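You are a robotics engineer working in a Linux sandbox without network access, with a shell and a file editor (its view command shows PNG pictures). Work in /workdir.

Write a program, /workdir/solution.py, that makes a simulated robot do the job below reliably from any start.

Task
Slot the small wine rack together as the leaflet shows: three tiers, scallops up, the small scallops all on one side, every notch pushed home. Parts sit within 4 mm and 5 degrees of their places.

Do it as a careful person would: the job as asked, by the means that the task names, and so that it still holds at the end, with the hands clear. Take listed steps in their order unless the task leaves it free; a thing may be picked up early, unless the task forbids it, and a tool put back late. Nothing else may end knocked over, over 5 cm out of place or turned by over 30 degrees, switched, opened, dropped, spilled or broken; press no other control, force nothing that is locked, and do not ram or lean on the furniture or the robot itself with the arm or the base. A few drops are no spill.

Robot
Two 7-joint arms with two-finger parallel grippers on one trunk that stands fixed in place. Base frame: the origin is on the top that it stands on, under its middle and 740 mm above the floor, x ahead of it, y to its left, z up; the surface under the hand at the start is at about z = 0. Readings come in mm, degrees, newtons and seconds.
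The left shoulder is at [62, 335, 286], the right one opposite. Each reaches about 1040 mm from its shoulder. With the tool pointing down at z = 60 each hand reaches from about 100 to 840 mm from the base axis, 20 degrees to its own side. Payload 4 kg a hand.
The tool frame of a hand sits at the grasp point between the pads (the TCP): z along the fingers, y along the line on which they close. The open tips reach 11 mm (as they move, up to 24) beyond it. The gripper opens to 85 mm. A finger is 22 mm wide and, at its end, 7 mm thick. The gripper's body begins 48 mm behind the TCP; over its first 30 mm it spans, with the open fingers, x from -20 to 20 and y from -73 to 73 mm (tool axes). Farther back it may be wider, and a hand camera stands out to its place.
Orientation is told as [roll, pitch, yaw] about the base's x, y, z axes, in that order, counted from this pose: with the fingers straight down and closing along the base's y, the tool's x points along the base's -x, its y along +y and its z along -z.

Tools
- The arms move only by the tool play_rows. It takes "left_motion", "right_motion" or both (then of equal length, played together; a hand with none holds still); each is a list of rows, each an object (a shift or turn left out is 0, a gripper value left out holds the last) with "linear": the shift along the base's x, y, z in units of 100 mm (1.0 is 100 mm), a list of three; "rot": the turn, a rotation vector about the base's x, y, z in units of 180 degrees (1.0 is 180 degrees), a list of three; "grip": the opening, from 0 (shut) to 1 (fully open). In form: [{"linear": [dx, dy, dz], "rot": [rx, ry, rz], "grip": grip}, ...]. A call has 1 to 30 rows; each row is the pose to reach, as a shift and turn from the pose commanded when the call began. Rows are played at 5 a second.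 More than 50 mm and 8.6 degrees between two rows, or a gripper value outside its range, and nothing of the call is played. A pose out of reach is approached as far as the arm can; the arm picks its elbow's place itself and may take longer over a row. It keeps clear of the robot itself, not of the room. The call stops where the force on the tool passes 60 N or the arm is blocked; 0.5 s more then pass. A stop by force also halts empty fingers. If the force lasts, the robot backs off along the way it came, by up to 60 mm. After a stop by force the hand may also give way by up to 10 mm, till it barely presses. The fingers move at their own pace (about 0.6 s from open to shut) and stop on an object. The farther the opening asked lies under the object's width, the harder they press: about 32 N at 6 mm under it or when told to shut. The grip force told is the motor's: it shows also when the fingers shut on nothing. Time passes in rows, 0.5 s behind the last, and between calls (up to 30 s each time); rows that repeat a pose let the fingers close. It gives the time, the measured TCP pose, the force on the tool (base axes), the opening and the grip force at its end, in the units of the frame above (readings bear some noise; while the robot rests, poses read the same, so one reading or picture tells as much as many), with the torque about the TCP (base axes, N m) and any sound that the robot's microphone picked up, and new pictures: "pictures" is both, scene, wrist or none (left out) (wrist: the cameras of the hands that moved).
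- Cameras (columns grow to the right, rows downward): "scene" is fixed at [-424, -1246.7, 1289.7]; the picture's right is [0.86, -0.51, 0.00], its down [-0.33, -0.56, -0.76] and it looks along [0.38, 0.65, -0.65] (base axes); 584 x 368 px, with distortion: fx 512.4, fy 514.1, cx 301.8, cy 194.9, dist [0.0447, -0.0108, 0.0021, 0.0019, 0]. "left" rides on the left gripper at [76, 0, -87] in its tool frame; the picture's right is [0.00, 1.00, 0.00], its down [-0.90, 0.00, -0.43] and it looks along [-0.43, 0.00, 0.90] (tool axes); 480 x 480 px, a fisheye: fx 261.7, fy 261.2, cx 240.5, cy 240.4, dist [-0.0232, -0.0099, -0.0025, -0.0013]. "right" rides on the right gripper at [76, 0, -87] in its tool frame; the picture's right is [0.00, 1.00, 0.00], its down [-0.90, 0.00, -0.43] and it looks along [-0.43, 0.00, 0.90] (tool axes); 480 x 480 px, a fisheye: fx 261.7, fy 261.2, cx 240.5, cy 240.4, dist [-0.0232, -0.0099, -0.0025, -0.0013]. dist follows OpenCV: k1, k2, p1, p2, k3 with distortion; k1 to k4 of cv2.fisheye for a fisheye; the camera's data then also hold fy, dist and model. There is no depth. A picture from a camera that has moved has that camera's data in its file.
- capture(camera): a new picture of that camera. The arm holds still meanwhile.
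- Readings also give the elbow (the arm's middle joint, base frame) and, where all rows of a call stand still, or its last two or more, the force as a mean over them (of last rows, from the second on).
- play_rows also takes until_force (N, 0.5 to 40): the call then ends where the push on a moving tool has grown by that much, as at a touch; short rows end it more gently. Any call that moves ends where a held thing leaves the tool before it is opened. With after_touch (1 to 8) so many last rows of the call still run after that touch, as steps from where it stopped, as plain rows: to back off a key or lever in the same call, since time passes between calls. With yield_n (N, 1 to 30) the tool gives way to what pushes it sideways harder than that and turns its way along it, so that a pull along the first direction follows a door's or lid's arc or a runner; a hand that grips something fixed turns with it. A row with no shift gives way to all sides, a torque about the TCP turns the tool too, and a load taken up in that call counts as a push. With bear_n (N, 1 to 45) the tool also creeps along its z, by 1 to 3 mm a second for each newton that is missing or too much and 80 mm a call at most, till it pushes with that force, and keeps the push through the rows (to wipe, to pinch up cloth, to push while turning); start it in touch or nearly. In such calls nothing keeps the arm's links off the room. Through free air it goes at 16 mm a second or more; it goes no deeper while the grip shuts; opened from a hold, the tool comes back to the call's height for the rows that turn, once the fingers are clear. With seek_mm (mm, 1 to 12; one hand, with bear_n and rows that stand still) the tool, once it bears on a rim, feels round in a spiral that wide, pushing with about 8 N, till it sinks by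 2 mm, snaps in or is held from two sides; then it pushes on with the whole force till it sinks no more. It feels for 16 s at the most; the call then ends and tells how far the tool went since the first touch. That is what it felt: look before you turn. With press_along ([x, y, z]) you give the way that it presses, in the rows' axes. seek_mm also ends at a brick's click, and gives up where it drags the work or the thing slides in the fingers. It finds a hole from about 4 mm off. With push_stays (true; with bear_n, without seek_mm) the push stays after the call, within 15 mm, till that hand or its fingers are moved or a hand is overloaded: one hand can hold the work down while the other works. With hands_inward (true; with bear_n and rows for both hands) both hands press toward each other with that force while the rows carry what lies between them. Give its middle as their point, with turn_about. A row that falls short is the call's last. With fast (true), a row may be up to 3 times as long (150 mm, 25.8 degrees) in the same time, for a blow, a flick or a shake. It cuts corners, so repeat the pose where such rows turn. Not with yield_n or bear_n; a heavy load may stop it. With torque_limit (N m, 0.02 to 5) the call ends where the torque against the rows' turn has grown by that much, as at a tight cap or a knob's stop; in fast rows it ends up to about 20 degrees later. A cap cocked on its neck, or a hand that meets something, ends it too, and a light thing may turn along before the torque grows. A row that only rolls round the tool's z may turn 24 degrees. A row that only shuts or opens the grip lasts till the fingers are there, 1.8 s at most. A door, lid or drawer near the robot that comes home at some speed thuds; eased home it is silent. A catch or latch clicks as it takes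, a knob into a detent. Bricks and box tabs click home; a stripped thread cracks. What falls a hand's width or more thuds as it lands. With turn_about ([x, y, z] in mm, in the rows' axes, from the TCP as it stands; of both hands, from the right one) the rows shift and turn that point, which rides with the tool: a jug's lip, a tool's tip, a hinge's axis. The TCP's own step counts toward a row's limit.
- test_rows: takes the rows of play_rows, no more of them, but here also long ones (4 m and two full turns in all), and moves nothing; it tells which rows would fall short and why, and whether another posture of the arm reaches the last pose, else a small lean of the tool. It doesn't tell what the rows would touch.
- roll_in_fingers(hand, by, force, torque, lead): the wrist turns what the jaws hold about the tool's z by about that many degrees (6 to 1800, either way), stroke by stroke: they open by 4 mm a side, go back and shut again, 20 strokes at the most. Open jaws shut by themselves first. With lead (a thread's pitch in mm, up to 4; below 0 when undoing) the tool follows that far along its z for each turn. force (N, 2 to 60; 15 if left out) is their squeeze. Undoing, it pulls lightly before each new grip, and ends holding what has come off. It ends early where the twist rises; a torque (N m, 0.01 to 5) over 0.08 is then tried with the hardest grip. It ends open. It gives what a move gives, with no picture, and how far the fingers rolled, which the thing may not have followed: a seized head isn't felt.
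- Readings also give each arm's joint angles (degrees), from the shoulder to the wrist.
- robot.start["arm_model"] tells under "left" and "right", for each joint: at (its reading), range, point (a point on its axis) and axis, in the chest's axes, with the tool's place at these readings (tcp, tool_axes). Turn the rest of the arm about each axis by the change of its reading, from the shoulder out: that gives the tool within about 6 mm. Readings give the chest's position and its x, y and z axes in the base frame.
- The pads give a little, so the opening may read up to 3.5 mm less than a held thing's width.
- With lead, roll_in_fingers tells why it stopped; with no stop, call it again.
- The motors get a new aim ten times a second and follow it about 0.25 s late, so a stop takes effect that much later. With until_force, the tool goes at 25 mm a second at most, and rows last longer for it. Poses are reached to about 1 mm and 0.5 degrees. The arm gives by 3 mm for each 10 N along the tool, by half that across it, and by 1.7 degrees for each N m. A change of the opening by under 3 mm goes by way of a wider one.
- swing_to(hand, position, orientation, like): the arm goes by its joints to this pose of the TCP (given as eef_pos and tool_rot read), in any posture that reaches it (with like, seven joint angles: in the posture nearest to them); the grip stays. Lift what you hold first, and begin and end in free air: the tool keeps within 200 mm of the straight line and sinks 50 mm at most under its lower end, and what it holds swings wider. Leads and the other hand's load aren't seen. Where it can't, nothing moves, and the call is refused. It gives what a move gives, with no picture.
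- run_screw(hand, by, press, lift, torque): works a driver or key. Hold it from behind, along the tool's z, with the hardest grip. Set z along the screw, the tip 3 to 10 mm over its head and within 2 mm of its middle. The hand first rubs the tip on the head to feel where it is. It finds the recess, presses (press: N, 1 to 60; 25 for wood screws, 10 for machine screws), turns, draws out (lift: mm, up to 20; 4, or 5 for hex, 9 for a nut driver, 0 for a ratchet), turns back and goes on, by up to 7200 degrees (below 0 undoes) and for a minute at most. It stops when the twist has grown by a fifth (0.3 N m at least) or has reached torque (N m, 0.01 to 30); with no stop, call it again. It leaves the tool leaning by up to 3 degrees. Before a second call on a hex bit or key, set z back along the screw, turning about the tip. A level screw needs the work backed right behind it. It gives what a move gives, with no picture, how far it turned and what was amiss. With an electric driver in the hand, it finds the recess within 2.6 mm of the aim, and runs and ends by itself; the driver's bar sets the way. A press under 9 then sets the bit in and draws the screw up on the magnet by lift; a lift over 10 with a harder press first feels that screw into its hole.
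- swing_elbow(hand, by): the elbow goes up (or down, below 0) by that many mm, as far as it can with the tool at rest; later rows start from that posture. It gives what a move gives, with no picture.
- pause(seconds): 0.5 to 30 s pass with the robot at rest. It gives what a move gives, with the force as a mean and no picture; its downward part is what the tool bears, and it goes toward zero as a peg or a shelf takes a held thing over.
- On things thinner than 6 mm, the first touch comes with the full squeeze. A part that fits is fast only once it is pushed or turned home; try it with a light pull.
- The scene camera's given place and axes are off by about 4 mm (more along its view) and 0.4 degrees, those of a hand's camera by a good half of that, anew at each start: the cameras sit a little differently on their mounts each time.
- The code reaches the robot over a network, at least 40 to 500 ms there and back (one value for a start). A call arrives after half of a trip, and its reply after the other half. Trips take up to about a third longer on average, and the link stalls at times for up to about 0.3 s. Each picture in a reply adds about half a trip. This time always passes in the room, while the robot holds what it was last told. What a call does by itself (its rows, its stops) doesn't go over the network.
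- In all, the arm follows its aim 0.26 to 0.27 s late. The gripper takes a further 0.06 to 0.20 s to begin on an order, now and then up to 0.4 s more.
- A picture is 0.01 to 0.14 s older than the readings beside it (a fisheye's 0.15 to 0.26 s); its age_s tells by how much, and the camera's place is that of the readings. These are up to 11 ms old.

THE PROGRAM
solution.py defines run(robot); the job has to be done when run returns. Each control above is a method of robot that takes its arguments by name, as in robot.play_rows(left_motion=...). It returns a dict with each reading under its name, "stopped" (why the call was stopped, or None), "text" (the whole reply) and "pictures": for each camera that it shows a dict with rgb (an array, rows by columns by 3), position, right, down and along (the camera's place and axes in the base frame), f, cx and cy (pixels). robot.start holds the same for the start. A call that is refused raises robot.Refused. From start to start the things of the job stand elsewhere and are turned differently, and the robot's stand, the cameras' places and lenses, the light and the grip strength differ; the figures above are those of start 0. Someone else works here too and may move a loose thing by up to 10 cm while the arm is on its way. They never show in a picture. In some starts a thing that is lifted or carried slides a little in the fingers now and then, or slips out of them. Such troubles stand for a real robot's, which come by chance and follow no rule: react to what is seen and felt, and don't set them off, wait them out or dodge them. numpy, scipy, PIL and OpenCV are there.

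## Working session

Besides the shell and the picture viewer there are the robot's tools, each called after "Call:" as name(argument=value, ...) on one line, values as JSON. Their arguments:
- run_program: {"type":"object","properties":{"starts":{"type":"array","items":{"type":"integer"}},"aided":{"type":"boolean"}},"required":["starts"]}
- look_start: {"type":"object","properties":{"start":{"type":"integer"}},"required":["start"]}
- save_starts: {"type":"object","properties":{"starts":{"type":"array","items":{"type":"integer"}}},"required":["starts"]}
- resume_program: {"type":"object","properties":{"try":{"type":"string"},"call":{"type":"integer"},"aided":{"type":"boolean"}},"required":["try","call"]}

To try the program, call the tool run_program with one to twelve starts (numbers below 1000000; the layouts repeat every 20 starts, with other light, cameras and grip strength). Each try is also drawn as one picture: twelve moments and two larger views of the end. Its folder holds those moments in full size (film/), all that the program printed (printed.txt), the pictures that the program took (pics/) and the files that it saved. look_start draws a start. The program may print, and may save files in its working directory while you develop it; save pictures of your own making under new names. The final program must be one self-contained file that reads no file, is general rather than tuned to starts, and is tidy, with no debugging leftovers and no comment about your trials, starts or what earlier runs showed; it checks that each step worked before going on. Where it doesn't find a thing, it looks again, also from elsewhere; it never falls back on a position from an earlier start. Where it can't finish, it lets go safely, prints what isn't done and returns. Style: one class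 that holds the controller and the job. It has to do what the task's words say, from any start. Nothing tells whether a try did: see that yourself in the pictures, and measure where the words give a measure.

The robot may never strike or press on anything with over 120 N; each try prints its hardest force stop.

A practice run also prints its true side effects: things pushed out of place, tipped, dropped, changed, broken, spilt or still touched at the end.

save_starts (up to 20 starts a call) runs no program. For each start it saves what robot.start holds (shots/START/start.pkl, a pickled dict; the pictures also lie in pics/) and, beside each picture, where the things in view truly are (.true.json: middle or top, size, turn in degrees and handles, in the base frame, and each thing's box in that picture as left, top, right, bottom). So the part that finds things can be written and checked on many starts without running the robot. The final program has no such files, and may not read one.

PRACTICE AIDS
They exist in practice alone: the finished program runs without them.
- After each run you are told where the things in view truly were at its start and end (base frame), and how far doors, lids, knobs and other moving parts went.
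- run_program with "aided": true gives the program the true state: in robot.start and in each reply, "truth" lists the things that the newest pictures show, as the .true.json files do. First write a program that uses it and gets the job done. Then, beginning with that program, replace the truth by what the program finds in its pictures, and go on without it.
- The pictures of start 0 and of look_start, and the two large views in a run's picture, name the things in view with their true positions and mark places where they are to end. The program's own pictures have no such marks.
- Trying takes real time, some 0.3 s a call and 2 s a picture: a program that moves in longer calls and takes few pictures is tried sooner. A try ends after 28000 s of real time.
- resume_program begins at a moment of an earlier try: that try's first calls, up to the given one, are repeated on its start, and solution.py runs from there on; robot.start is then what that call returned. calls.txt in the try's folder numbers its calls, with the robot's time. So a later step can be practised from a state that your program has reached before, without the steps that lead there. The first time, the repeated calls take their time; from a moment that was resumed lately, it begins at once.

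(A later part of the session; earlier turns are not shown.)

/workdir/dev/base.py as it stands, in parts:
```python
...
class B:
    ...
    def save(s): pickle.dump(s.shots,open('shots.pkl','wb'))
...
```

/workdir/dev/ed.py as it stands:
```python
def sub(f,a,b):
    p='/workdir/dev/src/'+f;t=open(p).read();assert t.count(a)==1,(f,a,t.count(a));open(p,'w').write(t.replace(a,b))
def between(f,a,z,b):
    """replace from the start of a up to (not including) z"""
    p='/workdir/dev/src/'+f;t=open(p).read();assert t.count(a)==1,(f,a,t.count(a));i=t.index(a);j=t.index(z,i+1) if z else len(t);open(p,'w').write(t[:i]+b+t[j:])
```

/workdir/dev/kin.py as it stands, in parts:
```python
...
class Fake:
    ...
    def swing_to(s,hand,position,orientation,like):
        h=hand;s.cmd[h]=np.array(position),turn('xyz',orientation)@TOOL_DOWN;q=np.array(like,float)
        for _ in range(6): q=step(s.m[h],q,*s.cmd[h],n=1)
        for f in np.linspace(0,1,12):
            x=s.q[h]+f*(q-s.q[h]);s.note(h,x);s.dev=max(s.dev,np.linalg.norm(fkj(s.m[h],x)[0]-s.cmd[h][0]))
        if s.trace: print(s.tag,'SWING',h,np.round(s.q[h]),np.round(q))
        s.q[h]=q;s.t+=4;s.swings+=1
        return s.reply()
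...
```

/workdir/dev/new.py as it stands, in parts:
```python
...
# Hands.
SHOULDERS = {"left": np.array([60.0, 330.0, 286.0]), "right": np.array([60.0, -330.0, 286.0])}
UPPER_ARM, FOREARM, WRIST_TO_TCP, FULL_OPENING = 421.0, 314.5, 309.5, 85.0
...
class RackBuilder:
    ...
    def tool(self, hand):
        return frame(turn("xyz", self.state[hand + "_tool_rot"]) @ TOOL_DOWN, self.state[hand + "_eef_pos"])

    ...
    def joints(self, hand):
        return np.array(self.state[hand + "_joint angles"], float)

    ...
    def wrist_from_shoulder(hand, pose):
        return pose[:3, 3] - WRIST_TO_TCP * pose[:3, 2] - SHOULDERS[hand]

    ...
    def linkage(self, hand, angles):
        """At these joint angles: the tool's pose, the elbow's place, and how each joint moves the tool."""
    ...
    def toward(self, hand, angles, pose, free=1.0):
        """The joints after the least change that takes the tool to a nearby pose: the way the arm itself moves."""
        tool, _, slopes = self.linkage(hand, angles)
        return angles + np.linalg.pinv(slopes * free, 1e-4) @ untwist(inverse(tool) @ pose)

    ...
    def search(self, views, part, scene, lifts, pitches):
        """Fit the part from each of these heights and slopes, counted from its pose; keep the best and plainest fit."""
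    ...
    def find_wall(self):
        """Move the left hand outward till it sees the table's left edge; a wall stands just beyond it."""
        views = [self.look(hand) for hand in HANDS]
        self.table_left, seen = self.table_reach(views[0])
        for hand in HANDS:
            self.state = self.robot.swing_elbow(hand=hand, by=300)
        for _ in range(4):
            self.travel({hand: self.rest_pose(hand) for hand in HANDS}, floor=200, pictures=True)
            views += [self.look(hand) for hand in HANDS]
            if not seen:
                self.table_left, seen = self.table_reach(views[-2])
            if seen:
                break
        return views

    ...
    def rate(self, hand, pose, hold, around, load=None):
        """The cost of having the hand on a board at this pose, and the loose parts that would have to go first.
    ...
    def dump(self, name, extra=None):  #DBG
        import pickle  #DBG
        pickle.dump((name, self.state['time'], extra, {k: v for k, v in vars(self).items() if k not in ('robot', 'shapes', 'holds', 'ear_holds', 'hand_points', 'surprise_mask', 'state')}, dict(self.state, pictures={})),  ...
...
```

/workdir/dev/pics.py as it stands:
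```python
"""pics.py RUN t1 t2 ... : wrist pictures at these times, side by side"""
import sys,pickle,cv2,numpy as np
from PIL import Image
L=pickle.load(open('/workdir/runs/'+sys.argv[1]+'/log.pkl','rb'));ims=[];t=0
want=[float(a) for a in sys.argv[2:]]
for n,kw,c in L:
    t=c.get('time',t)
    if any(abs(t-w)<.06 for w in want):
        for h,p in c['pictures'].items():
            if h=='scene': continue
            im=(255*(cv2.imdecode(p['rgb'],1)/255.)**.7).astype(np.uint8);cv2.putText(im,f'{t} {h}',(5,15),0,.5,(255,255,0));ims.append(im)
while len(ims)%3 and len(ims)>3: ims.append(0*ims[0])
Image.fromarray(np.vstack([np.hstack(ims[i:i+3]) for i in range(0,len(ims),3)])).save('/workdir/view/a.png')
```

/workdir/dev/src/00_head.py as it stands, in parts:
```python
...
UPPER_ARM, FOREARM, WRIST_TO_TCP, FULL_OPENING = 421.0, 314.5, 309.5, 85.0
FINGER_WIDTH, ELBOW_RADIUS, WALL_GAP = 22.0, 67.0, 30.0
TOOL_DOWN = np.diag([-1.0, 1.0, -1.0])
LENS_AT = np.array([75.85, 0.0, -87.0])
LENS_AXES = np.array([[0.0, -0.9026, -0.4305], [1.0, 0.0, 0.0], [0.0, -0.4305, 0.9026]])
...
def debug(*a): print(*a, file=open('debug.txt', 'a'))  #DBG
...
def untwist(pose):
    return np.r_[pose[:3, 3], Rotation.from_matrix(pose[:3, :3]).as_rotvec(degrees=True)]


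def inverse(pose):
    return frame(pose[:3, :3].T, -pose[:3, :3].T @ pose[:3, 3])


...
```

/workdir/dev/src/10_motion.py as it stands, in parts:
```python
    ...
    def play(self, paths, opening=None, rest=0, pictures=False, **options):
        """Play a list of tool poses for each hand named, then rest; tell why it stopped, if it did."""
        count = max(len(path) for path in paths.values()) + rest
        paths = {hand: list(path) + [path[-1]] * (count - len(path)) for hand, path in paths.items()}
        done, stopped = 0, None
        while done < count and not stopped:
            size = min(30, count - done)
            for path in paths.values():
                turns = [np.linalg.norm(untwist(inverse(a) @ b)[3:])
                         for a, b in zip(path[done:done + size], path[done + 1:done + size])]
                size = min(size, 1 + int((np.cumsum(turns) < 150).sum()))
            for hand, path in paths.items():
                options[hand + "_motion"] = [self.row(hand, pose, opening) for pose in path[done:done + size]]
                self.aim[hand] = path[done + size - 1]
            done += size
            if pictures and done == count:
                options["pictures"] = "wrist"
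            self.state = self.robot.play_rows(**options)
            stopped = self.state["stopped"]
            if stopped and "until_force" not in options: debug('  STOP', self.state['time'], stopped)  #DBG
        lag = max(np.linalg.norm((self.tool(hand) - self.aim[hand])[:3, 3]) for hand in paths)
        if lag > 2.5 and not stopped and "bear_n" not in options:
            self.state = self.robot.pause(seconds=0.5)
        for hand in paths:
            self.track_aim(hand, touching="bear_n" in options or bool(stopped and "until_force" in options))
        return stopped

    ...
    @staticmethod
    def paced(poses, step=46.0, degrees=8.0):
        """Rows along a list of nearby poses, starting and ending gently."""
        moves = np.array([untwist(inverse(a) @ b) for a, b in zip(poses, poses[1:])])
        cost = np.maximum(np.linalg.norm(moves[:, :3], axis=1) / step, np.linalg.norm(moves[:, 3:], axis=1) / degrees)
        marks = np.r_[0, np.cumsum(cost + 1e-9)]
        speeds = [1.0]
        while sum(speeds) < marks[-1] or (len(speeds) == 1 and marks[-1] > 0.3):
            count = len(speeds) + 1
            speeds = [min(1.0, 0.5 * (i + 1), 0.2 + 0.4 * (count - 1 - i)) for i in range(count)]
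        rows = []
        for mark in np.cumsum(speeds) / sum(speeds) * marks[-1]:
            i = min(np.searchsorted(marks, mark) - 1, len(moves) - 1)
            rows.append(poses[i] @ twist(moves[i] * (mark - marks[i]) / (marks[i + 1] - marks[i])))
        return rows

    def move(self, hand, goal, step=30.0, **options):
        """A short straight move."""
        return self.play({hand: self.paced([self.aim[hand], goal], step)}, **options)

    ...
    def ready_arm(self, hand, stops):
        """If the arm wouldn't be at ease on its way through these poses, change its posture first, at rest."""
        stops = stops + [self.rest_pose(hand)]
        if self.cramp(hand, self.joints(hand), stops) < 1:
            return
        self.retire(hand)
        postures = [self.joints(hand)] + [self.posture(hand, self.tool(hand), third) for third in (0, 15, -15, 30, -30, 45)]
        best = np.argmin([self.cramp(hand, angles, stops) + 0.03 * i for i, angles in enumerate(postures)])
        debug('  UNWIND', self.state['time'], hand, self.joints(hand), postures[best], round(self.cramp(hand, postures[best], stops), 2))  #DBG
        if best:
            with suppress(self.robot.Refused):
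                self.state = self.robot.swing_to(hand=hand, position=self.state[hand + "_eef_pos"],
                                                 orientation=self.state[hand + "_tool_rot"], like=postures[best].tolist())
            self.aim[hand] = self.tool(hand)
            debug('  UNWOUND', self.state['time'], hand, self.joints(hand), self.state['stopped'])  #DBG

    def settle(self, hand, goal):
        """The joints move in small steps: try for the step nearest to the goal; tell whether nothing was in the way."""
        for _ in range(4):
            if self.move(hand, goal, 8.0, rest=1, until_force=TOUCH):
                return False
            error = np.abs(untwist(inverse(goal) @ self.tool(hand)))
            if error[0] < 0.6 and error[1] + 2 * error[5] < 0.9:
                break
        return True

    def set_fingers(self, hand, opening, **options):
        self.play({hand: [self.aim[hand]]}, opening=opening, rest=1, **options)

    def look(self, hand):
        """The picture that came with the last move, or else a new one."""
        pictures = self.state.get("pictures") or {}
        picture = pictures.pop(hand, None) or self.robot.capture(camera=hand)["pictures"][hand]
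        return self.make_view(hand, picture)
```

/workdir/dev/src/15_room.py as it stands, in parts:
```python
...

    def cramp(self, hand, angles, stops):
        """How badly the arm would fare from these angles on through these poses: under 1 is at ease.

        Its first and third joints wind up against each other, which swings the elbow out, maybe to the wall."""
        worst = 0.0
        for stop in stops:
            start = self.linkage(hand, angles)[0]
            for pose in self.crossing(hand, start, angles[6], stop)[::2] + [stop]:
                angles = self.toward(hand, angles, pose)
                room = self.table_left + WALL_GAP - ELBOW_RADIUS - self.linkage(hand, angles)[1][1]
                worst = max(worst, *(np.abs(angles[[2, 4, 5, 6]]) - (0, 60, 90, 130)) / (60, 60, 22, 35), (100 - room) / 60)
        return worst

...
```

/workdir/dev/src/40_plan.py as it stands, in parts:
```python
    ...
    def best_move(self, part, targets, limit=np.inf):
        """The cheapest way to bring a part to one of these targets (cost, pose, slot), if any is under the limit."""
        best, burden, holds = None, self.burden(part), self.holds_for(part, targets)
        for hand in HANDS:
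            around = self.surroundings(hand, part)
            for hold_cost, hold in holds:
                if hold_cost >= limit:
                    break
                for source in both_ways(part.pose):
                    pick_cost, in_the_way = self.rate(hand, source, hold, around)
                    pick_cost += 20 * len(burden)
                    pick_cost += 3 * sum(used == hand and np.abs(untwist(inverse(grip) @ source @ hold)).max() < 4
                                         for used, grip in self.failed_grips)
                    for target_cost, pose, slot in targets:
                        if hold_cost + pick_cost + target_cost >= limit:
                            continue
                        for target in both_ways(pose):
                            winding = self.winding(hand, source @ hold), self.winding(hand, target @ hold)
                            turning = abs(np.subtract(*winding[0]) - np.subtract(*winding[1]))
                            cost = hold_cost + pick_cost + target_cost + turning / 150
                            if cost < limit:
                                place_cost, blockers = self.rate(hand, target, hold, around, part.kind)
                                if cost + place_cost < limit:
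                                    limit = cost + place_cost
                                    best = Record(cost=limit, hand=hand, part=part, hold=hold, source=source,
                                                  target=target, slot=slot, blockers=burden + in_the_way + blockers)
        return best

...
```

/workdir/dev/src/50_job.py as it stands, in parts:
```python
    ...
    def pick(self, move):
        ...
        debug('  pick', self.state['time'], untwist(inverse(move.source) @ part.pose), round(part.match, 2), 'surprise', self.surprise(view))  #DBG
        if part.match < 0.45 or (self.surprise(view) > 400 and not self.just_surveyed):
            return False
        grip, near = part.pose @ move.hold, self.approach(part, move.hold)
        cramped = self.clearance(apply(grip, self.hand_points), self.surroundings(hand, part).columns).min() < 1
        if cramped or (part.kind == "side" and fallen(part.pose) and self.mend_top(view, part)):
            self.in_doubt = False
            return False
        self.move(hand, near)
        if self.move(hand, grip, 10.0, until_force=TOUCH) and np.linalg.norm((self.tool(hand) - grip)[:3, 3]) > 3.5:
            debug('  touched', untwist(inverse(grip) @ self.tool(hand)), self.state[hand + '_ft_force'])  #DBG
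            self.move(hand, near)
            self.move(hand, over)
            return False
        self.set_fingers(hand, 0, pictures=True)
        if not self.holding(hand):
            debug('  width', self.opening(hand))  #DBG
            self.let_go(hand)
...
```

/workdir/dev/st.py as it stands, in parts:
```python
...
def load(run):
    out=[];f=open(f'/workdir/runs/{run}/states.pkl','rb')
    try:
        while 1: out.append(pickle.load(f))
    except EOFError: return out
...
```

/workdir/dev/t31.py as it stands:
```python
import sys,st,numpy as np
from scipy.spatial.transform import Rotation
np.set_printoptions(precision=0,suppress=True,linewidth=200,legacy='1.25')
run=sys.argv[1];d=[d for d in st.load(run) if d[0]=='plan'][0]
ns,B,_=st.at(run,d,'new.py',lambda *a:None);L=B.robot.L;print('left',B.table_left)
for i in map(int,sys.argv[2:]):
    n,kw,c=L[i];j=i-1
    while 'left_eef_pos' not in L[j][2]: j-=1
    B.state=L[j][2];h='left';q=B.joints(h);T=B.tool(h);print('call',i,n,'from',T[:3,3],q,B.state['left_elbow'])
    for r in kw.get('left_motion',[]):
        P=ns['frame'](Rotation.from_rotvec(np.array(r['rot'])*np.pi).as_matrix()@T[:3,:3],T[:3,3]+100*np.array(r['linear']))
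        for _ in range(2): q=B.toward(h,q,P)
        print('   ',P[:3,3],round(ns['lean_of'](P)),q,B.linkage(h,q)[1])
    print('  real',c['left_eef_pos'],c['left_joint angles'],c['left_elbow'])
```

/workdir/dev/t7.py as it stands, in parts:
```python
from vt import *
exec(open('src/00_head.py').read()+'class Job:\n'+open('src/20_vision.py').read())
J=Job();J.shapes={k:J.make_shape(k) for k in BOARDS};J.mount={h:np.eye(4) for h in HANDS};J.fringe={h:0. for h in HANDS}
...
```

```bash
cd /workdir/dev && export OMP_NUM_THREADS=1; cat > t32.py <<'E'
import sys,st,glob,os,numpy as np,pickle,re
from scipy.spatial.transform import Rotation
np.set_printoptions(precision=0,suppress=True,linewidth=200,legacy='1.25')
rows=[]
for path in sorted(sum([glob.glob(f'/workdir/runs/{r}_*') for r in sys.argv[1:]],[])):
    run=os.path.basename(path)
    if not os.path.exists(path+'/states.pkl'): continue
    d=st.load(run)[0];ns,B,_=st.at(run,d,'new.py',lambda *a:None);L=B.robot.L;prev=L[0][2];worst=(1e9,);press=''
    for i,(n,kw,c) in enumerate(L[1:],1):
        if 'left_eef_pos' not in c: continue
        m=re.search(r'hardest press of base.*',c.get('text',''));press=m.group(0) if m else press
        room=lambda y:B.table_left+30-67-y
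        worst=min(worst,(round(room(c['left_elbow'][1])),c['time']))
        if 'left_motion' in kw and not c['stopped'] and len(kw['left_motion'])>3:
            B.state=prev;h='left';q=B.joints(h);T=B.tool(h)
            for r in kw['left_motion']:
                P=ns['frame'](Rotation.from_rotvec(np.array(r['rot'])*np.pi).as_matrix()@T[:3,:3],T[:3,3]+100*np.array(r['linear']));q=B.toward(h,q,P)
            q=B.toward(h,q,P)
            rows.append((room(prev['left_elbow'][1]),room(B.linkage(h,q)[1][1]),room(c['left_elbow'][1]),ns['lean_of'](P),ns['lean_of'](T)))
        prev=c
    print(run,round(B.table_left),'least room',worst,press,flush=True)
R=np.array(rows);np.save('/tmp/elbow.npy',R);e=R[:,2]-R[:,1]
for name,k in (('upright',R[:,3:].max(axis=1)<5),('slanted',R[:,3:].max(axis=1)>=5)):
    print(name,k.sum(),'real minus model room, percentiles',np.percentile(e[k],[0,.5,2,10,50,90,100]))
print(R[np.argsort(e)[:15]])
E
python t32.py 015 016 017 018
```

```text
015_start43 699 least room (149, 375.9) 
015_start44 696 least room (156, 78.7) 
015_start45 693 least room (62, 1605.3) 
015_start46 429 least room (20, 426.3) 
015_start47 493 least room (42, 502.9) 
015_start48 545 least room (91, 366.8) 
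015_start49 592 least room (100, 420.1) 
015_start50 494 least room (79, 499.1) 
015_start51 599 least room (121, 339.4) 
015_start52 605 least room (116, 442.9) 
015_start53 695 least room (152, 444.3) 
015_start54 798 least room (182, 450.1) 
016_start0 541 least room (131, 19.4) 
016_start5 699 least room (201, 66.4) 
016_start6 452 least room (14, 236.4) hardest press of base, trunk or arm so far: 35 N
016_start7 491 least room (-3, 212.5) hardest press of base, trunk or arm so far: 52 N
016_start8 546 least room (28, 147.4) 
016_start9 590 least room (129, 58.8) 
017_start0 541 least room (129, 19.6) 
017_start10 496 least room (86, 18.1) 
017_start11 599 least room (118, 197.8) 
017_start12 600 least room (70, 290.9) 
017_start5 699 least room (111, 294.0) 
017_start6 452 least room (52, 536.0) 
018_start55 596 least room (104, 281.4) 
018_start56 802 least room (195, 375.1) 
018_start57 596 least room (135, 604.5) 
018_start58 449 least room (49, 68.7) 
018_start59 701 least room (159, 456.8) 
018_start60 538 least room (64, 379.6) 
018_start61 696 least room (130, 651.3) 
018_start62 551 least room (10, 909.7) hardest press of base, trunk or arm so far: 99 N
018_start63 700 least room (139, 386.0) 
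018_start64 691 least room (125, 71.9) 
018_start65 700 least room (177, 305.4) 
018_start66 451 least room (51, 415.6) 
upright 3156 real minus model room, percentiles [-236.  -11.   -4.   -2.    0.    3.   23.]
slanted 245 real minus model room, percentiles [-391. -112.  -39.   -4.   -0.    3.  105.]
[[124. 538. 147.   0.  39.]
 [382. 431. 195.   0.   0.]
 [203. 148.  28.   0.   0.]
 [266. 189.  70.  22.   0.]
 [160. 276. 187.   0.  40.]
 [635. 398. 330.   0.   0.]
 [263. 186. 127.  12.   0.]
 [543. 368. 315.   0.   0.]
 [179.  53.  14.  40.   0.]
 [146. 200. 160.  40.  40.]
 [230. 180. 145.   0.   0.]
 [228. 183. 156.   0.   0.]
 [697. 468. 442.   0.   0.]
 [425. 274. 257.   0.   0.]
 [304. 353. 336.   0.   0.]]
```

```bash
cd /workdir/dev && export OMP_NUM_THREADS=1; cat > t33.py <<'E'
import sys,st,glob,os,numpy as np,pickle,re
from scipy.spatial.transform import Rotation
np.set_printoptions(precision=1,suppress=True,linewidth=200,legacy='1.25')
rows=[];names=[];sw=[]
for path in sorted(sum([glob.glob(f'/workdir/runs/{r}_*') for r in sys.argv[1:]],[])):
    run=os.path.basename(path)
    if not os.path.exists(path+'/states.pkl'): continue
    d=st.load(run)[0];ns,B,_=st.at(run,d,'new.py',lambda *a:None);L=B.robot.L;prev=L[0][2]
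    def off(c):
        B.state=c;w=B.wrist_from_shoulder('left',B.tool('left'));e=np.array(c['left_elbow'])-ns['SHOULDERS']['left'];n=np.array([-w[1],w[0],0])/np.hypot(*w[:2]);return e@n
    for i,(n,kw,c) in enumerate(L[1:],1):
        if 'left_eef_pos' not in c: continue
        room=lambda y:B.table_left+30-67-y
        if n=='swing_elbow' and kw['hand']=='left': sw.append((off(prev),off(c),c['time']-prev['time'],np.abs(np.subtract(c['left_eef_pos'],prev['left_eef_pos'])).max()))
        if 'left_motion' in kw and not c['stopped']:
            B.state=prev;h='left';q=B.joints(h);T=B.tool(h);Q=T;cost=0;e0=B.linkage(h,q)[1];path_len=0
            for r in kw['left_motion']:
                P=ns['frame'](Rotation.from_rotvec(np.array(r['rot'])*np.pi).as_matrix()@T[:3,:3],T[:3,3]+100*np.array(r['linear']));q=B.toward(h,q,P)
                m=ns['untwist'](ns['inverse'](Q)@P);Q=P;cost+=max(np.linalg.norm(m[:3])/46,np.linalg.norm(m[3:])/8)
            q=B.toward(h,q,P)
            rows.append((room(prev['left_elbow'][1]),room(B.linkage(h,q)[1][1]),room(c['left_elbow'][1]),cost,off(prev),off(c),ns['lean_of'](P),c['left_joint angles'][5],c['left_joint angles'][6]));names.append((run,i))
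        prev=c
R=np.array(rows);pickle.dump((R,names),open('/tmp/elbow.pkl','wb'))
print('swing_elbow: off before, after, time, tool shift\n',np.array(sw)[::3])
k=R[:,3]>.9;rate=np.where(k,(R[:,0]-R[:,2])/np.maximum(R[:,3],.1),0);err=np.where(k,(R[:,1]-R[:,2])/np.maximum(R[:,3],.1),0)
print('fastest');[print(names[i],R[i],rate[i].round(1)) for i in np.argsort(-rate)[:8]]
print('worst model error per row');[print(names[i],R[i],err[i].round(1)) for i in np.argsort(-err)[:10]]
print('least room');[print(names[i],R[i]) for i in np.argsort(R[:,2])[:40:2]]
E
python t33.py 015 016 017 018
```

```text
swing_elbow: off before, after, time, tool shift
 [[-93.5 -77.4   1.3   0.1]
 [ 50.5   7.3   1.8   0.1]
 [157.1  40.9   2.6   0.1]
 [ 52.7  50.    1.    0.2]
 [-51.4 -51.4   1.    0. ]
 [ 59.   29.3   1.6   0.1]
 [-51.4 -51.4   1.1   0. ]
 [ 38.9  39.    1.2   0.2]
 [175.8  54.5   2.5   0.1]
 [ -2.7  -2.    1.    0. ]
 [-63.4 -36.    1.6   0.2]
 [-82.6 -50.6   1.6   0.1]]
fastest
('015_start45', 463) [218.  139.4 136.9   1.4   4.1   4.2  29.9  38.7  -5. ] 58.6
('015_start45', 464) [136.9  75.9  77.7   1.    4.2  14.   30.1  27.1   0.4] 57.1
('015_start53', 39) [493.  432.  430.9   1.2  80.   98.8   0.1  31.6  -6.9] 51.9
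('018_start59', 194) [205.7 158.8 160.6   0.9 -38.6 -32.1   0.1  16.1  78.9] 48.7
('018_start61', 31) [511.3 454.1 454.6   1.2  36.8  48.2   0.4  28.3  10.8] 47.4
('015_start45', 487) [178.2 112.7 113.5   1.4 -49.5 -59.5  40.1  53.3  10. ] 46.6
('015_start45', 488) [113.5  65.5  63.8   1.1 -59.5 -57.9  40.2  44.8  16.1] 46.4
('018_start58', 252) [277.  219.8 218.8   1.3  60.3  61.8   0.2  87.2 -76.2] 45.4
worst model error per row
('015_start45', 628) [146.3 199.5 160.2   1.2 -63.  -62.6  40.   50.9  16.7] 32.9
('018_start56', 177) [381.6 431.4 195.2  11.3 -10.7 179.6   0.   91.4  -4.1] 20.9
('015_start45', 621) [123.5 538.1 146.8  20.8 -62.7 -61.1   0.   48.3  17.1] 18.8
('017_start12', 74) [266.  189.1  70.5   7.5  26.1 154.1  22.   32.5  40.2] 15.8
('015_start45', 638) [304.2 353.  336.3   1.3  69.6 -37.2   0.2  76.1 -36.9] 13.0
('016_start8', 37) [203.1 148.1  28.5  11.3  40.2 135.6   0.   83.4 -13.9] 10.6
('015_start45', 630) [160.2 275.8 187.   10.8 -62.9 -57.    0.   56.5  14.7] 8.2
('018_start56', 153) [635.  398.2 330.5  11.8  75.7 128.3   0.2  78.   53.7] 5.7
('018_start60', 165) [136.7 143.  137.8   0.9  37.   33.9   0.2  18.2 -12.6] 5.6
('018_start61', 221) [237.8 232.8 228.3   0.9  59.   59.6  15.1  26.6 -13.6] 4.9
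least room
('018_start62', 319) [ 10.2  10.   10.2   0.   99.5  99.5  39.9  46.  121.3]
('018_start62', 316) [179.2  53.3  13.7  12.3  -8.3  94.2  40.   58.6 113.4]
('018_start62', 321) [ 14.2  17.5  15.2   0.3  97.2  98.2  40.   49.9 118.3]
('016_start8', 37) [203.1 148.1  28.5  11.3  40.2 135.6   0.   83.4 -13.9]
('015_start46', 198) [ 20.1  35.2  37.5   2.6  15.8 -13.1   0.3  80.  -38. ]
('015_start47', 221) [100.1  52.2  41.6  11.3  -1.6  92.5   0.2  83.5 -12. ]
('015_start46', 196) [  53.6   49.1   45.8   11.3   18.1   -5.     0.    79.7 -124.9]
('015_start46', 14) [248.2  47.5  47.1  11.   65.6  23.9   0.1  78.9 -10.7]
('015_start46', 183) [46.2 47.9 47.9  0.  -1.3 -3.3  0.2 14.3 22.3]
('018_start58', 76) [ 79.   48.3  48.9   4.6  98.   66.7   0.5  42.2 -31.9]
('018_start58', 247) [ 70.5  47.5  50.3  11.3 -15.4  15.9   0.1  82.2  -9.3]
('015_start46', 6) [  53.1   50.9   51.    11.3   18.8   -4.     0.    71.8 -125.6]
('015_start46', 181) [59.5 55.  52.2  1.4 -5.  -2.9  0.2 24.1 20.8]
('016_start6', 7) [ 72.9  56.1  53.2  11.2 -11.6  15.8   0.2  74.6  -9.4]
('017_start6', 7) [ 74.2  56.7  54.2  11.3 -13.3  15.5   0.3  74.5  -9.3]
('018_start58', 233) [ 55.8  56.3  55.8   0.  -28.5 -28.6   0.1  11.3  51.4]
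('016_start6', 83) [ 72.2  56.9  56.4  11.3 -10.   13.5   0.1  74.8  -9.3]
('017_start6', 127) [ 76.   58.5  56.8  11.3 -11.9  12.3   0.2  74.6  -8.9]
('017_start6', 39) [90.2 56.2 57.2  5.  54.5 31.8  0.1 78.7 -8.9]
('018_start66', 222) [ 51.1  57.1  57.3   2.6  16.8 -15.7   0.2  80.6 -32.8]
```

```bash
cd /workdir/dev && export OMP_NUM_THREADS=1; python t31.py 016_start8 37; python t31.py 018_start56 177; python t31.py 017_start12 74; python t31.py 015_start46 197; python - <<'E'
import pickle,re
for r in('016_start6','016_start7'):
    L=pickle.load(open(f'/workdir/runs/{r}/log.pkl','rb'))
    for i,(n,kw,c) in enumerate(L):
        m=re.search('.*leant.*',c.get('text',''))
        if m: print(r,i,n,c['time'],m.group(0),c['left_elbow'],c['left_eef_pos'],c['left_tool_rot'],c['left_joint angles'])
E
```

```text
left 801.8676168434466
call 177 play_rows from [209. 250. 283.] [  21.  -18.   -4.  125.   -1.   73. -115.] [-61.0, 383.3, 684.7]
    [209. 250. 285.] 0 [  21.  -18.   -4.  125.   -1.   73. -115.] [-61. 383. 685.]
    [218. 262. 285.] 0 [  22.  -18.   -1.  125.   -0.   73. -108.] [-57. 382. 686.]
    [238. 288. 285.] 0 [ 22. -16.   6. 124.   2.  72. -95.] [-47. 379. 690.]
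    [258. 314. 285.] 0 [ 23. -15.  13. 123.   4.  72. -81.] [-34. 375. 693.]
    [277. 339. 285.] 0 [ 23. -12.  20. 121.   4.  71. -67.] [-18. 369. 697.]
    [297. 365. 285.] 0 [ 23. -10.  27. 119.   5.  70. -52.] [  1. 361. 701.]
    [316. 390. 285.] 0 [ 22.  -6.  33. 116.   4.  69. -37.] [ 24. 351. 704.]
    [336. 416. 285.] 0 [ 21.  -2.  38. 113.   1.  69. -22.] [ 52. 340. 706.]
    [355. 442. 285.] 0 [ 19.   2.  42. 109.  -2.  69.  -7.] [ 84. 329. 706.]
    [375. 467. 285.] 0 [ 15.   7.  44. 105.  -5.  70.   8.] [118. 322. 702.]
    [395. 493. 292.] 0 [10. 12. 45. 99. -9. 72. 22.] [149. 321. 697.]
    [414. 518. 322.] 0 [  5.  15.  44.  90. -10.  79.  33.] [172. 326. 691.]
    [426. 534. 329.] 0 [  2.  17.  43.  86. -12.  82.  40.] [189. 332. 686.]
    [430. 539. 329.] 0 [  1.  18.  43.  85. -12.  82.  42.] [195. 334. 684.]
    [430. 539. 329.] 0 [  1.  18.  43.  85. -12.  82.  42.] [195. 334. 684.]
    [430. 539. 329.] 0 [  1.  18.  43.  85. -12.  82.  42.] [195. 334. 684.]
  real [430.3, 542.9, 328.7] [100.5, -36.8, 94.4, 85.0, 36.6, 91.4, -4.1] [116.3, 569.7, 627.8]
left 599.9518435678332
call 74 play_rows from [256.  36. 299.] [ 38.   8. -21. 100.   3.  72. -60.] [113.4, 297.0, 700.5]
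    [256.  36. 299.] 0 [ 38.   8. -21. 100.   3.  73. -60.] [110. 299. 702.]
    [264.  48. 299.] 1 [ 36.   7. -21. 101.   3.  71. -54.] [101. 307. 704.]
    [279.  72. 275.] 4 [ 32.   5. -19. 108.   3.  63. -43.] [ 90. 318. 705.]
    [295.  96. 247.] 7 [ 28.   4. -18. 116.   1.  54. -29.] [ 84. 324. 706.]
    [311. 120. 218.] 9 [ 23.   4. -15. 122.  -2.  46. -14.] [ 85. 325. 706.]
    [327. 144. 190.] 12 [ 17.   5. -13. 127.  -7.  37.   6.] [ 98. 324. 705.]
    [342. 167. 162.] 15 [  9.   9. -12. 131. -16.  31.  29.] [126. 325. 701.]
    [358. 191. 139.] 17 [ -1.  14. -14. 132. -25.  28.  53.] [162. 338. 694.]
    [374. 215. 139.] 20 [-11.  17. -16. 129. -28.  32.  70.] [179. 359. 688.]
    [384. 229. 139.] 21 [-16.  19. -17. 127. -28.  36.  77.] [190. 373. 683.]
    [387. 234. 139.] 22 [-17.  20. -17. 126. -28.  37.  80.] [194. 378. 682.]
    [387. 234. 139.] 22 [-17.  20. -17. 126. -28.  37.  80.] [194. 378. 682.]
    [387. 234. 139.] 22 [-17.  20. -17. 126. -28.  37.  80.] [194. 378. 682.]
  real [385.6, 233.8, 140.1] [-47.1, 31.8, -59.7, 125.2, 10.7, 32.5, 40.2] [196.5, 492.5, 645.9]
left 429.0676168434466
call 197 play_rows from [280. 161. 340.] [  13.   -4.  -23.  104.   -1.   80. -125.] [30.8, 346.3, 702.4]
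    [280. 161. 339.] 0 [  13.   -4.  -23.  104.   -1.   80. -125.] [ 29. 343. 705.]
    [279. 166. 339.] 0 [  13.   -5.  -22.  105.   -2.   80. -120.] [ 25. 344. 705.]
    [276. 176. 339.] 0 [  12.   -6.  -20.  106.   -2.   80. -110.] [ 16. 345. 704.]
    [274. 187. 339.] 0 [  12.   -7.  -18.  107.   -2.   80. -100.] [  8. 347. 703.]
    [272. 197. 339.] 0 [ 12.  -8. -16. 108.  -2.  80. -90.] [  1. 349. 702.]
    [270. 208. 339.] 0 [ 13.  -9. -14. 108.  -2.  80. -80.] [ -6. 351. 701.]
    [268. 218. 339.] 0 [ 13. -10. -12. 109.  -2.  81. -70.] [-13. 353. 700.]
    [265. 229. 339.] 0 [ 14. -11. -10. 110.  -2.  81. -61.] [-19. 355. 698.]
    [263. 239. 339.] 0 [ 14. -12.  -7. 111.  -2.  81. -51.] [-25. 357. 697.]
    [261. 249. 339.] 0 [ 15. -13.  -5. 112.  -1.  81. -42.] [-31. 360. 696.]
    [259. 260. 339.] 0 [ 16. -14.  -2. 112.  -1.  82. -32.] [-36. 363. 694.]
    [257. 270. 339.] 0 [ 17. -15.   0. 113.   0.  82. -23.] [-40. 366. 693.]
    [255. 277. 339.] 0 [ 18. -15.   2. 113.   0.  82. -17.] [-43. 369. 692.]
    [255. 279. 339.] 0 [ 18. -15.   3. 113.   1.  82. -15.] [-44. 369. 692.]
    [255. 279. 340.] 0 [ 18. -15.   3. 113.   1.  82. -15.] [-44. 369. 692.]
    [255. 279. 340.] 0 [ 18. -15.   3. 113.   1.  82. -15.] [-44. 369. 692.]
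  real [255.1, 279.5, 339.2] [17.6, -15.5, 2.7, 113.3, 0.4, 81.8, -15.2] [-43.4, 372.0, 689.6]
016_start6 40 play_rows 138.9 the left upper arm leant on something, up to 46 N [152.2, 397.9, 689.1] [390.7, 195.5, 330.5] [0.3, 0.1, -154.1] [-31.6, 16.9, -69.3, 93.8, 16.0, 80.2, -65.4]
016_start6 69 play_rows 236.4 the left upper arm leant on something, up to 40 N [144.7, 400.5, 692.7] [403.5, 227.4, 331.5] [0.1, 0.0, -162.6] [-34.5, 15.9, -65.2, 93.2, 14.6, 80.3, -49.8]
016_start7 56 play_rows 189.0 the left upper arm leant on something, up to 35 N [143.7, 444.7, 678.4] [410.7, 283.8, 330.6] [-0.2, 0.3, -165.4] [-49.8, 20.5, -77.9, 94.1, 20.6, 81.9, -44.9]
016_start7 65 play_rows 208.8 the left upper arm leant on something, up to 36 N [136.8, 441.1, 685.2] [417.8, 301.2, 331.7] [-0.4, 0.8, -171.7] [-51.1, 19.9, -75.6, 93.5, 20.2, 81.5, -34.9]
016_start7 67 play_rows 212.5 the left upper arm leant on something, up to 56 N [137.4, 456.9, 681.3] [427.0, 324.7, 336.0] [-1.0, 1.1, -178.4] [-53.5, 21.5, -76.7, 91.9, 22.5, 82.8, -26.6]
016_start7 68 swing_to 217.1 the left upper arm leant on something, up to 11 N [115.8, 334.7, 704.2] [427.2, 324.3, 335.9] [-1.2, 0.9, -178.4] [0.5, 7.3, -1.4, 93.3, 1.5, 78.5, -3.8]Traceback (most recent call last):
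  File "/workdir/dev/t31.py", line 4, in <module>
    run=sys.argv[1];d=[d for d in st.load(run) if d[0]=='plan'][0]
                      ~~~~~~~~~~~~~~~~~~~~~~~~~~~~~~~~~~~~~~~~~^^^
IndexError: list index out of range
```

```bash
cd /workdir/dev && export OMP_NUM_THREADS=1; python - <<'E'
from ed import *
sub('10_motion.py','''            for hand, path in paths.items():
                options[hand + "_motion"] =''','''            if "left" in paths:
                if not self.safe_rows(paths["left"][done:done + 1]):
                    self.tuck_elbow()
                size = max(self.safe_rows(paths["left"][done:done + size]), 1)
            for hand, path in paths.items():
                options[hand + "_motion"] =''')
between('10_motion.py','''        if best:
            with suppress''','    def settle(','''        if best:
            self.swing(hand, postures[best])

    def swing(self, hand, angles):
        """Change the arm's posture, with the tool where it is."""
        with suppress(self.robot.Refused):
            self.state = self.robot.swing_to(hand=hand, position=self.state[hand + "_eef_pos"],
                                             orientation=self.state[hand + "_tool_rot"], like=angles.tolist())
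            self.aim[hand] = self.tool(hand)
        debug('  UNWOUND', self.state['time'], hand, self.joints(hand), self.state['stopped'])  #DBG

    def safe_rows(self, path):
        """How many of these rows the left arm may play unwatched: it picks its elbow's place itself, near a wall."""
        angles, doubt = self.joints("left"), 0.0
        for count, (last, pose) in enumerate(zip([self.aim["left"]] + path, path)):
            step, angles = untwist(inverse(last) @ pose), self.toward("left", angles, pose)
            doubt += ELBOW_DRIFT * max(np.linalg.norm(step[:3]) / ROW_SHIFT, np.linalg.norm(step[3:]) / ROW_TURN)
            if doubt > 0.5 and self.elbow_room("left", angles) < 12 + doubt:
                return count
        return len(path)

    def tuck_elbow(self):
        """Swing the left elbow a little away from the wall."""
        angles = self.joints("left")
        tool, _, slopes = self.linkage("left", angles)
        spare = np.linalg.svd(slopes)[2][-1]
        postures = [self.toward("left", angles + degrees * spare, tool) for degrees in (-25, 25)]
        r0 = self.elbow_room("left", angles)  #DBG
        self.swing("left", max(postures, key=lambda posture: self.elbow_room("left", posture)))
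        debug('  TUCK', self.state['time'], round(r0), '->', round(self.elbow_room("left", self.joints("left"))), angles, untwist(inverse(tool) @ self.linkage('left', self.joints('left'))[0]))  #DBG

''')
sub('10_motion.py','def paced(poses, step=46.0, degrees=8.0):','def paced(poses, step=ROW_SHIFT):')
sub('10_motion.py','np.linalg.norm(moves[:, 3:], axis=1) / degrees)','np.linalg.norm(moves[:, 3:], axis=1) / ROW_TURN)')
sub('15_room.py','''                room = self.table_left + WALL_GAP - ELBOW_RADIUS - self.linkage(hand, angles)[1][1]
''','''                room = self.elbow_room(hand, angles)
''')
sub('15_room.py','''    def cramp(self''','''    def elbow_room(self, hand, angles):
        """The gap between the elbow and the wall on the left, at these joint angles."""
        return self.table_left + WALL_GAP - ELBOW_RADIUS - self.linkage(hand, angles)[1][1]

    def cramp(self''')
sub('00_head.py','FINGER_WIDTH, ELBOW_RADIUS, WALL_GAP = 22.0, 67.0, 30.0\n','FINGER_WIDTH, ELBOW_RADIUS, WALL_GAP = 22.0, 67.0, 30.0\nROW_SHIFT, ROW_TURN, ELBOW_DRIFT = 46.0, 8.0, 20.0\n')
sub('40_plan.py','''                                         for used, grip in self.failed_grips)
''','''                                         for used, grip in self.failed_grips) ** 2
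''')
sub('50_job.py','''        self.move(hand, near)
        if self.move(hand, grip''','''        if self.move(hand, near):
            return False
        if self.move(hand, grip''')
E
grep -n "paced(" src/*.py | cut -c1-160; sed -n '/def play/,/def row/p' src/10_motion.py; bash both.sh kin.py
```

```text
src/10_motion.py:64:    def paced(poses, step=ROW_SHIFT):
src/10_motion.py:81:        return self.play({hand: self.paced([self.aim[hand], goal], step)}, **options)
src/10_motion.py:88:            paths[hand] = (self.paced([self.aim[hand], across[0]], 36.0) + self.paced(across)
src/10_motion.py:89:                           + self.paced([across[-1], goal], 36.0))
    def play(self, paths, opening=None, rest=0, pictures=False, **options):
        """Play a list of tool poses for each hand named, then rest; tell why it stopped, if it did."""
        count = max(len(path) for path in paths.values()) + rest
        paths = {hand: list(path) + [path[-1]] * (count - len(path)) for hand, path in paths.items()}
        done, stopped = 0, None
        while done < count and not stopped:
            size = min(30, count - done)
            for path in paths.values():
                turns = [np.linalg.norm(untwist(inverse(a) @ b)[3:])
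                         for a, b in zip(path[done:done + size], path[done + 1:done + size])]
                size = min(size, 1 + int((np.cumsum(turns) < 150).sum()))
            if "left" in paths:
                if not self.safe_rows(paths["left"][done:done + 1]):
                    self.tuck_elbow()
                size = max(self.safe_rows(paths["left"][done:done + size]), 1)
            for hand, path in paths.items():
                options[hand + "_motion"] = [self.row(hand, pose, opening) for pose in path[done:done + size]]
                self.aim[hand] = path[done + size - 1]
            done += size
            if pictures and done == count:
                options["pictures"] = "wrist"
            self.state = self.robot.play_rows(**options)
            stopped = self.state["stopped"]
            if stopped and "until_force" not in options: debug('  STOP', self.state['time'], stopped)  #DBG
        lag = max(np.linalg.norm((self.tool(hand) - self.aim[hand])[:3, 3]) for hand in paths)
        if lag > 2.5 and not stopped and "bear_n" not in options:
            self.state = self.robot.pause(seconds=0.5)
        for hand in paths:
            self.track_aim(hand, touching="bear_n" in options or bool(stopped and "until_force" in options))
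        return stopped

    def row(self, hand, pose, opening):
0 541 moves 12 room: survey 128 sweep [ 22. -15.  10.] job 52 m12pick [-29.  34. -12.] j3 59 swings 1 dev 0 lim []
1 689 moves 12 room: survey 252 sweep [-34.  16.  -7.] job 216 m12pick [-21.  41.  29.] j3 50 swings 2 dev 8 lim []
2 545 moves 12 room: survey 116 sweep [ 28. -17.  22.] job 86 m8pick [-21.  36. -10.] j3 43 swings 0 dev 0 lim []
3 700 moves 12 room: survey 236 sweep [-47.  18. -24.] job 177 m12pick [-36.  38.  11.] j3 56 swings 3 dev 8 lim []
4 694 moves 13 room: survey 284 sweep [-19.  16.  15.] job 127 m13pick [-54.  35.  -3.] j3 68 swings 2 dev 3 lim []
5 690 moves 12 room: survey 223 sweep [-49.  18. -27.] job 205 m12pick [-29.  33.  22.] j3 51 swings 3 dev 6 lim []
6 446 moves 12 room: survey 50 sweep [ 15. -12.  -7.] job 55 m1 [-15.  10. -24.] j3 52 swings 2 dev 3 lim []
7 491 moves 13 room: survey 54 sweep [ 31. -18.  24.] job 78 m13pick [-11.  30.   9.] j3 58 swings 3 dev 3 lim []
8 540 moves 12 room: survey 122 sweep [ 25. -15.  12.] job 86 m12pick [-23.  31.   5.] j3 81 swings 1 dev 4 lim []
9 590 moves 12 room: survey 74 wall [-42.  31. -73.] job 92 m12pick [-33.  33.   2.] j3 73 swings 1 dev 4 lim []
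10 486 moves 12 room: survey 72 sweep [ 22. -16.  14.] job 78 m12pick [-9. 32. 10.] j3 62 swings 3 dev 3 lim []
11 590 moves 13 room: survey 160 sweep [ 28. -17.  24.] job 89 m9pick [-32.  36.  -5.] j3 68 swings 1 dev 0 lim []
12 596 moves 13 room: survey 154 sweep [ 32. -19.  35.] job 129 m13pick [-24.  33.  14.] j3 75 swings 1 dev 7 lim []
13 696 moves 13 room: survey 228 wall [-42.  20. -16.] job 193 m13pick [-29.  40.  24.] j3 58 swings 2 dev 8 lim []
14 799 moves 13 room: survey 354 wall [-33.  19.  -5.] job 207 m13pick [-58.  38.  11.] j3 55 swings 4 dev 11 lim []
15 595 moves 12 room: survey 164 sweep [ 28. -18.  25.] job 135 m8pick [-22.  34.  10.] j3 52 swings 1 dev 4 lim []
16 798 moves 13 room: survey 363 wall [-33.  16.  -4.] job 221 m9pick [-55.  37. -18.] j3 59 swings 3 dev 19 lim []
17 593 moves 14 room: survey 54 wall [122. -31.  75.] job 142 m1 [-50.  15. -42.] j3 138 swings 3 dev 71 lim []
18 451 moves 12 room: survey 57 sweep [ 14. -12.  -6.] job 43 m2 [-26.  12. -37.] j3 60 swings 3 dev 10 lim []
19 692 moves 12 room: survey 248 sweep [-38.  16. -11.] job 162 m8pick [-44.  32.  22.] j3 56 swings 3 dev 10 lim []
```

```bash
cd /workdir/dev && grep -v "fill\|flip?\|lying?\|  slot\|  seat\|  calib\|  down\|  bear\|misfit\|UNW" ../runs/018_start57/debug.txt | cut -c1-330 | head -32; python - <<'E'
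import pickle,numpy as np
L=pickle.load(open('/workdir/runs/018_start57/log.pkl','rb'))
for i,(n,kw,c) in enumerate(L):
    if c.get('stopped') and 'left the tool' in c['stopped']:
        print(i,c['text'][-600:].replace('\n',' | '));print(L[i-1][2]['left_eef_pos'],L[i-1][2]['left_grip_width'],L[i-1][2]['left_gripper_force'],np.round([r['linear'] for r in kw['left_motion']],2).tolist())
E
python pics.py 018_start57 $(grep "  pick" ../runs/018_start57/debug.txt | awk '{print $2}' | sed -n 4,6p)
```

```text
survey 41.3 12 [('s', 224, -420), ('s', 369, -334), ('s', 282, -285), ('s', 306, -237), ('n', 332, -9), ('b', 222, 182), ('n', 372, 321), ('b', 263, 438), ('b', 238, 502), ('n', 330, 387), ('f', 315, -163), ('f', 381, 78)] 0.79
MOVE 41.3 neck right [332.5  -9.2] -> [ 540.  -384.2    0. ] 45 PARK hold [ 0.   0.  33.2] 0 0 2.4
  pick 60.3 [-0.1 -0.6  0.  -0.   0.  -0.1] 0.91 surprise 0
  held [ 0.1  0.  -0.8  0.1 -0.3 -0.1] 0.85 62 w 18.2
  held [ 0.2  0.   0.1  0.1 -0.1 -0. ] 0.79 62 w 18.2
MOVE 82.6 foot right [380.8  78. ] -> [198.   0.   0.] 90 slot hold [ 0.  0. 29.] 0 0 2.2
  pick 87.4 [ 0.2  0.2 -0.   0.  -0.  -0.1] 0.75 surprise 0
  held [ 0.1  0.  -0.4  0.   0.2 -0. ] 0.7 57 w 18.0
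  held [ 0.1  0.  -0.3  0.   0.3 -0. ] 0.68 57 w 18.0
MOVE 108.3 side right [ 305.6 -237. ] -> [ 260.  -504.2    0. ] 0 PARK hold [ 0.   0.  91.2] 0 0 1.5
  pick 113.4 [-0.   0.3 -0.  -0.  -0.  -0.1] 0.76 surprise 0
  held [-2.7  0.   2.3  0.   1.9 -0. ] 0.69 52 w 18.0
  held [-0.3  0.  -0.7 -0.   0.5 -0.1] 0.62 52 w 18.0
MOVE 134.8 foot left [ 315.  -162.8] -> [422.6   1.1   0. ] -90 slot hold [ 0.  0. 29.] 0 0 3.2
  pick 145.6 [-0.2 -0.3 -0.   0.   0.  -0.5] 0.81 surprise 0
  STOP 156.4 stopped in row 11 (left hand): the held thing left the tool; the commanded pose is now the measured one
  ASTRAY 156.4 left [51.3 33.  21.1  0.2 -0.4 27.2] [28.9, 48.2, -34.2, 92.5, 33.7, 50.1, 40.7]
  PUTBACK 156.4 False [389.6 -49.5  59.1]
survey 191.4 12 [('s', 224, -419), ('s', 281, -285), ('s', 369, -333), ('s', 261, -505), ('b', 221, 182), ('n', 372, 321), ('b', 263, 438), ('n', 330, 387), ('b', 238, 502), ('n', 540, -384), ('f', 342, -109)] 0.78
MOVE 191.4 foot left [ 342.  -108.9] -> [422.6   1.1   0. ] -90 slot hold [ 0.  0. 29.] 0 0 2.4
  pick 214.9 [ 0.1  0.5 -0.   0.   0.  -0.1] 0.77 surprise 0
  STOP 225.1 stopped in row 8 (left hand): the held thing left the tool; the commanded pose is now the measured one
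  ASTRAY 225.1 left [50.5 36.5 21.3  0.1  0.  27.5] [37.9, 44.2, -18.3, 93.6, 18.2, 45.0, 53.1]
  PUTBACK 225.1 False [386.1 -49.4  58.5]
survey 256.1 12 [('s', 224, -419), ('s', 281, -285), ('s', 369, -334), ('s', 261, -505), ('b', 222, 182), ('n', 373, 321), ('b', 264, 438), ('n', 330, 387), ('b', 238, 502), ('n', 541, -384), ('f', 345, -106)] 0.78
MOVE 256.1 foot right [ 344.7 -105.9] -> [422.6   1.1   0. ] 90 slot hold [ 0.  0. 29.] 0 0 2.4
  pick 271.5 [ 0.1 -0.2 -0.  -0.  -0.  -0. ] 0.85 surprise 0
  held [ 0.1  0.  -0.3  0.   0.1 -0. ] 0.75 56 w 18.0
  held [ 0.1  0.  -0.2  0.  -0.1 -0. ] 0.73 56 w 18.0
MOVE 291.7 bottle right [221.8 182.4] -> [310.5 -77.5  12. ] 0 slot hold [ 0.   0.  33.2] 0 0 2.5
  pick 296.7 [ 0.  -0.4  0.  -0.   0.   0.1] 0.86 surprise 0
  held [-0.2  0.   0.7  0.   0.6 -0. ] 0.82 61 w 18.1
54 ] | left_elbow: [334.6, 184.2, 567.8] | right_eef_pos: [428.5, -499.6, 330.5] | right_tool_rot: [0.0, 0.1, -180.0] | right_ft_force: [-0.1, -0.1, -0.2] | right_moment: [-0.03, -0.01, 0.01] | right_grip_width: 27.2 | right_gripper_force: 0.0 | right_joint angles: [22.4, 20.8, 67.5, 88.6, -19.3, 83.5, 46.0] | right_elbow: [205.0, -280.2, 678.9] | left joints allow a turn about the tool's z of: [160.0, -290.0] | chest position: [-0.0, 0.3, 285.9] | chest axes: [[1.0, 0.0002, 0.0], [-0.0002, 1.0, 0.0], [0.0, 0.0, 1.0]] | stopped in row 11 (left hand): the held thing left the tool; the commanded pose is now the measured one
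[315.8, -162.3, 59.9] 18.1 42.6 [[0.0, 0.0, 0.0], [0.05, 0.07, 0.0], [0.14, 0.22, 0.0], [0.24, 0.36, 0.0], [0.33, 0.51, 0.0], [0.43, 0.65, 0.0], [0.52, 0.8, 0.0], [0.62, 0.95, 0.0], [0.71, 1.09, 0.0], [0.81, 1.24, 0.0], [0.9, 1.38, 0.01], [1.0, 1.53, 0.18], [1.05, 1.61, 0.21], [1.07, 1.64, 0.21], [1.07, 1.64, 0.21], [1.07, 1.64, 0.21]]
75 0, 53.1] | left_elbow: [293.7, 154.6, 589.1] | right_eef_pos: [431.2, -500.1, 331.1] | right_tool_rot: [0.0, 0.0, 180.0] | right_ft_force: [0.0, 0.2, 0.3] | right_moment: [0.01, -0.02, 0.01] | right_grip_width: 85.0 | right_gripper_force: 0.0 | right_joint angles: [-7.0, 13.7, 23.2, 87.0, -5.4, 80.3, 30.5] | right_elbow: [161.8, -350.4, 694.1] | left joints allow a turn about the tool's z of: [160.0, -290.0] | chest position: [-0.0, 0.2, 285.9] | chest axes: [[1.0, 0.0001, 0.0], [-0.0001, 1.0, 0.0], [0.0, 0.0, 1.0]] | stopped in row 8 (left hand): the held thing left the tool; the commanded pose is now the measured one
[342.6, -109.6, 59.3] 17.9 43.1 [[0.0, 0.0, 0.0], [0.05, 0.07, 0.0], [0.15, 0.2, 0.0], [0.24, 0.33, 0.0], [0.34, 0.46, 0.0], [0.44, 0.6, 0.0], [0.53, 0.73, 0.0], [0.63, 0.86, 0.01], [0.73, 1.0, 0.18], [0.78, 1.08, 0.21], [0.8, 1.1, 0.21], [0.8, 1.1, 0.21], [0.8, 1.1, 0.21]]
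```

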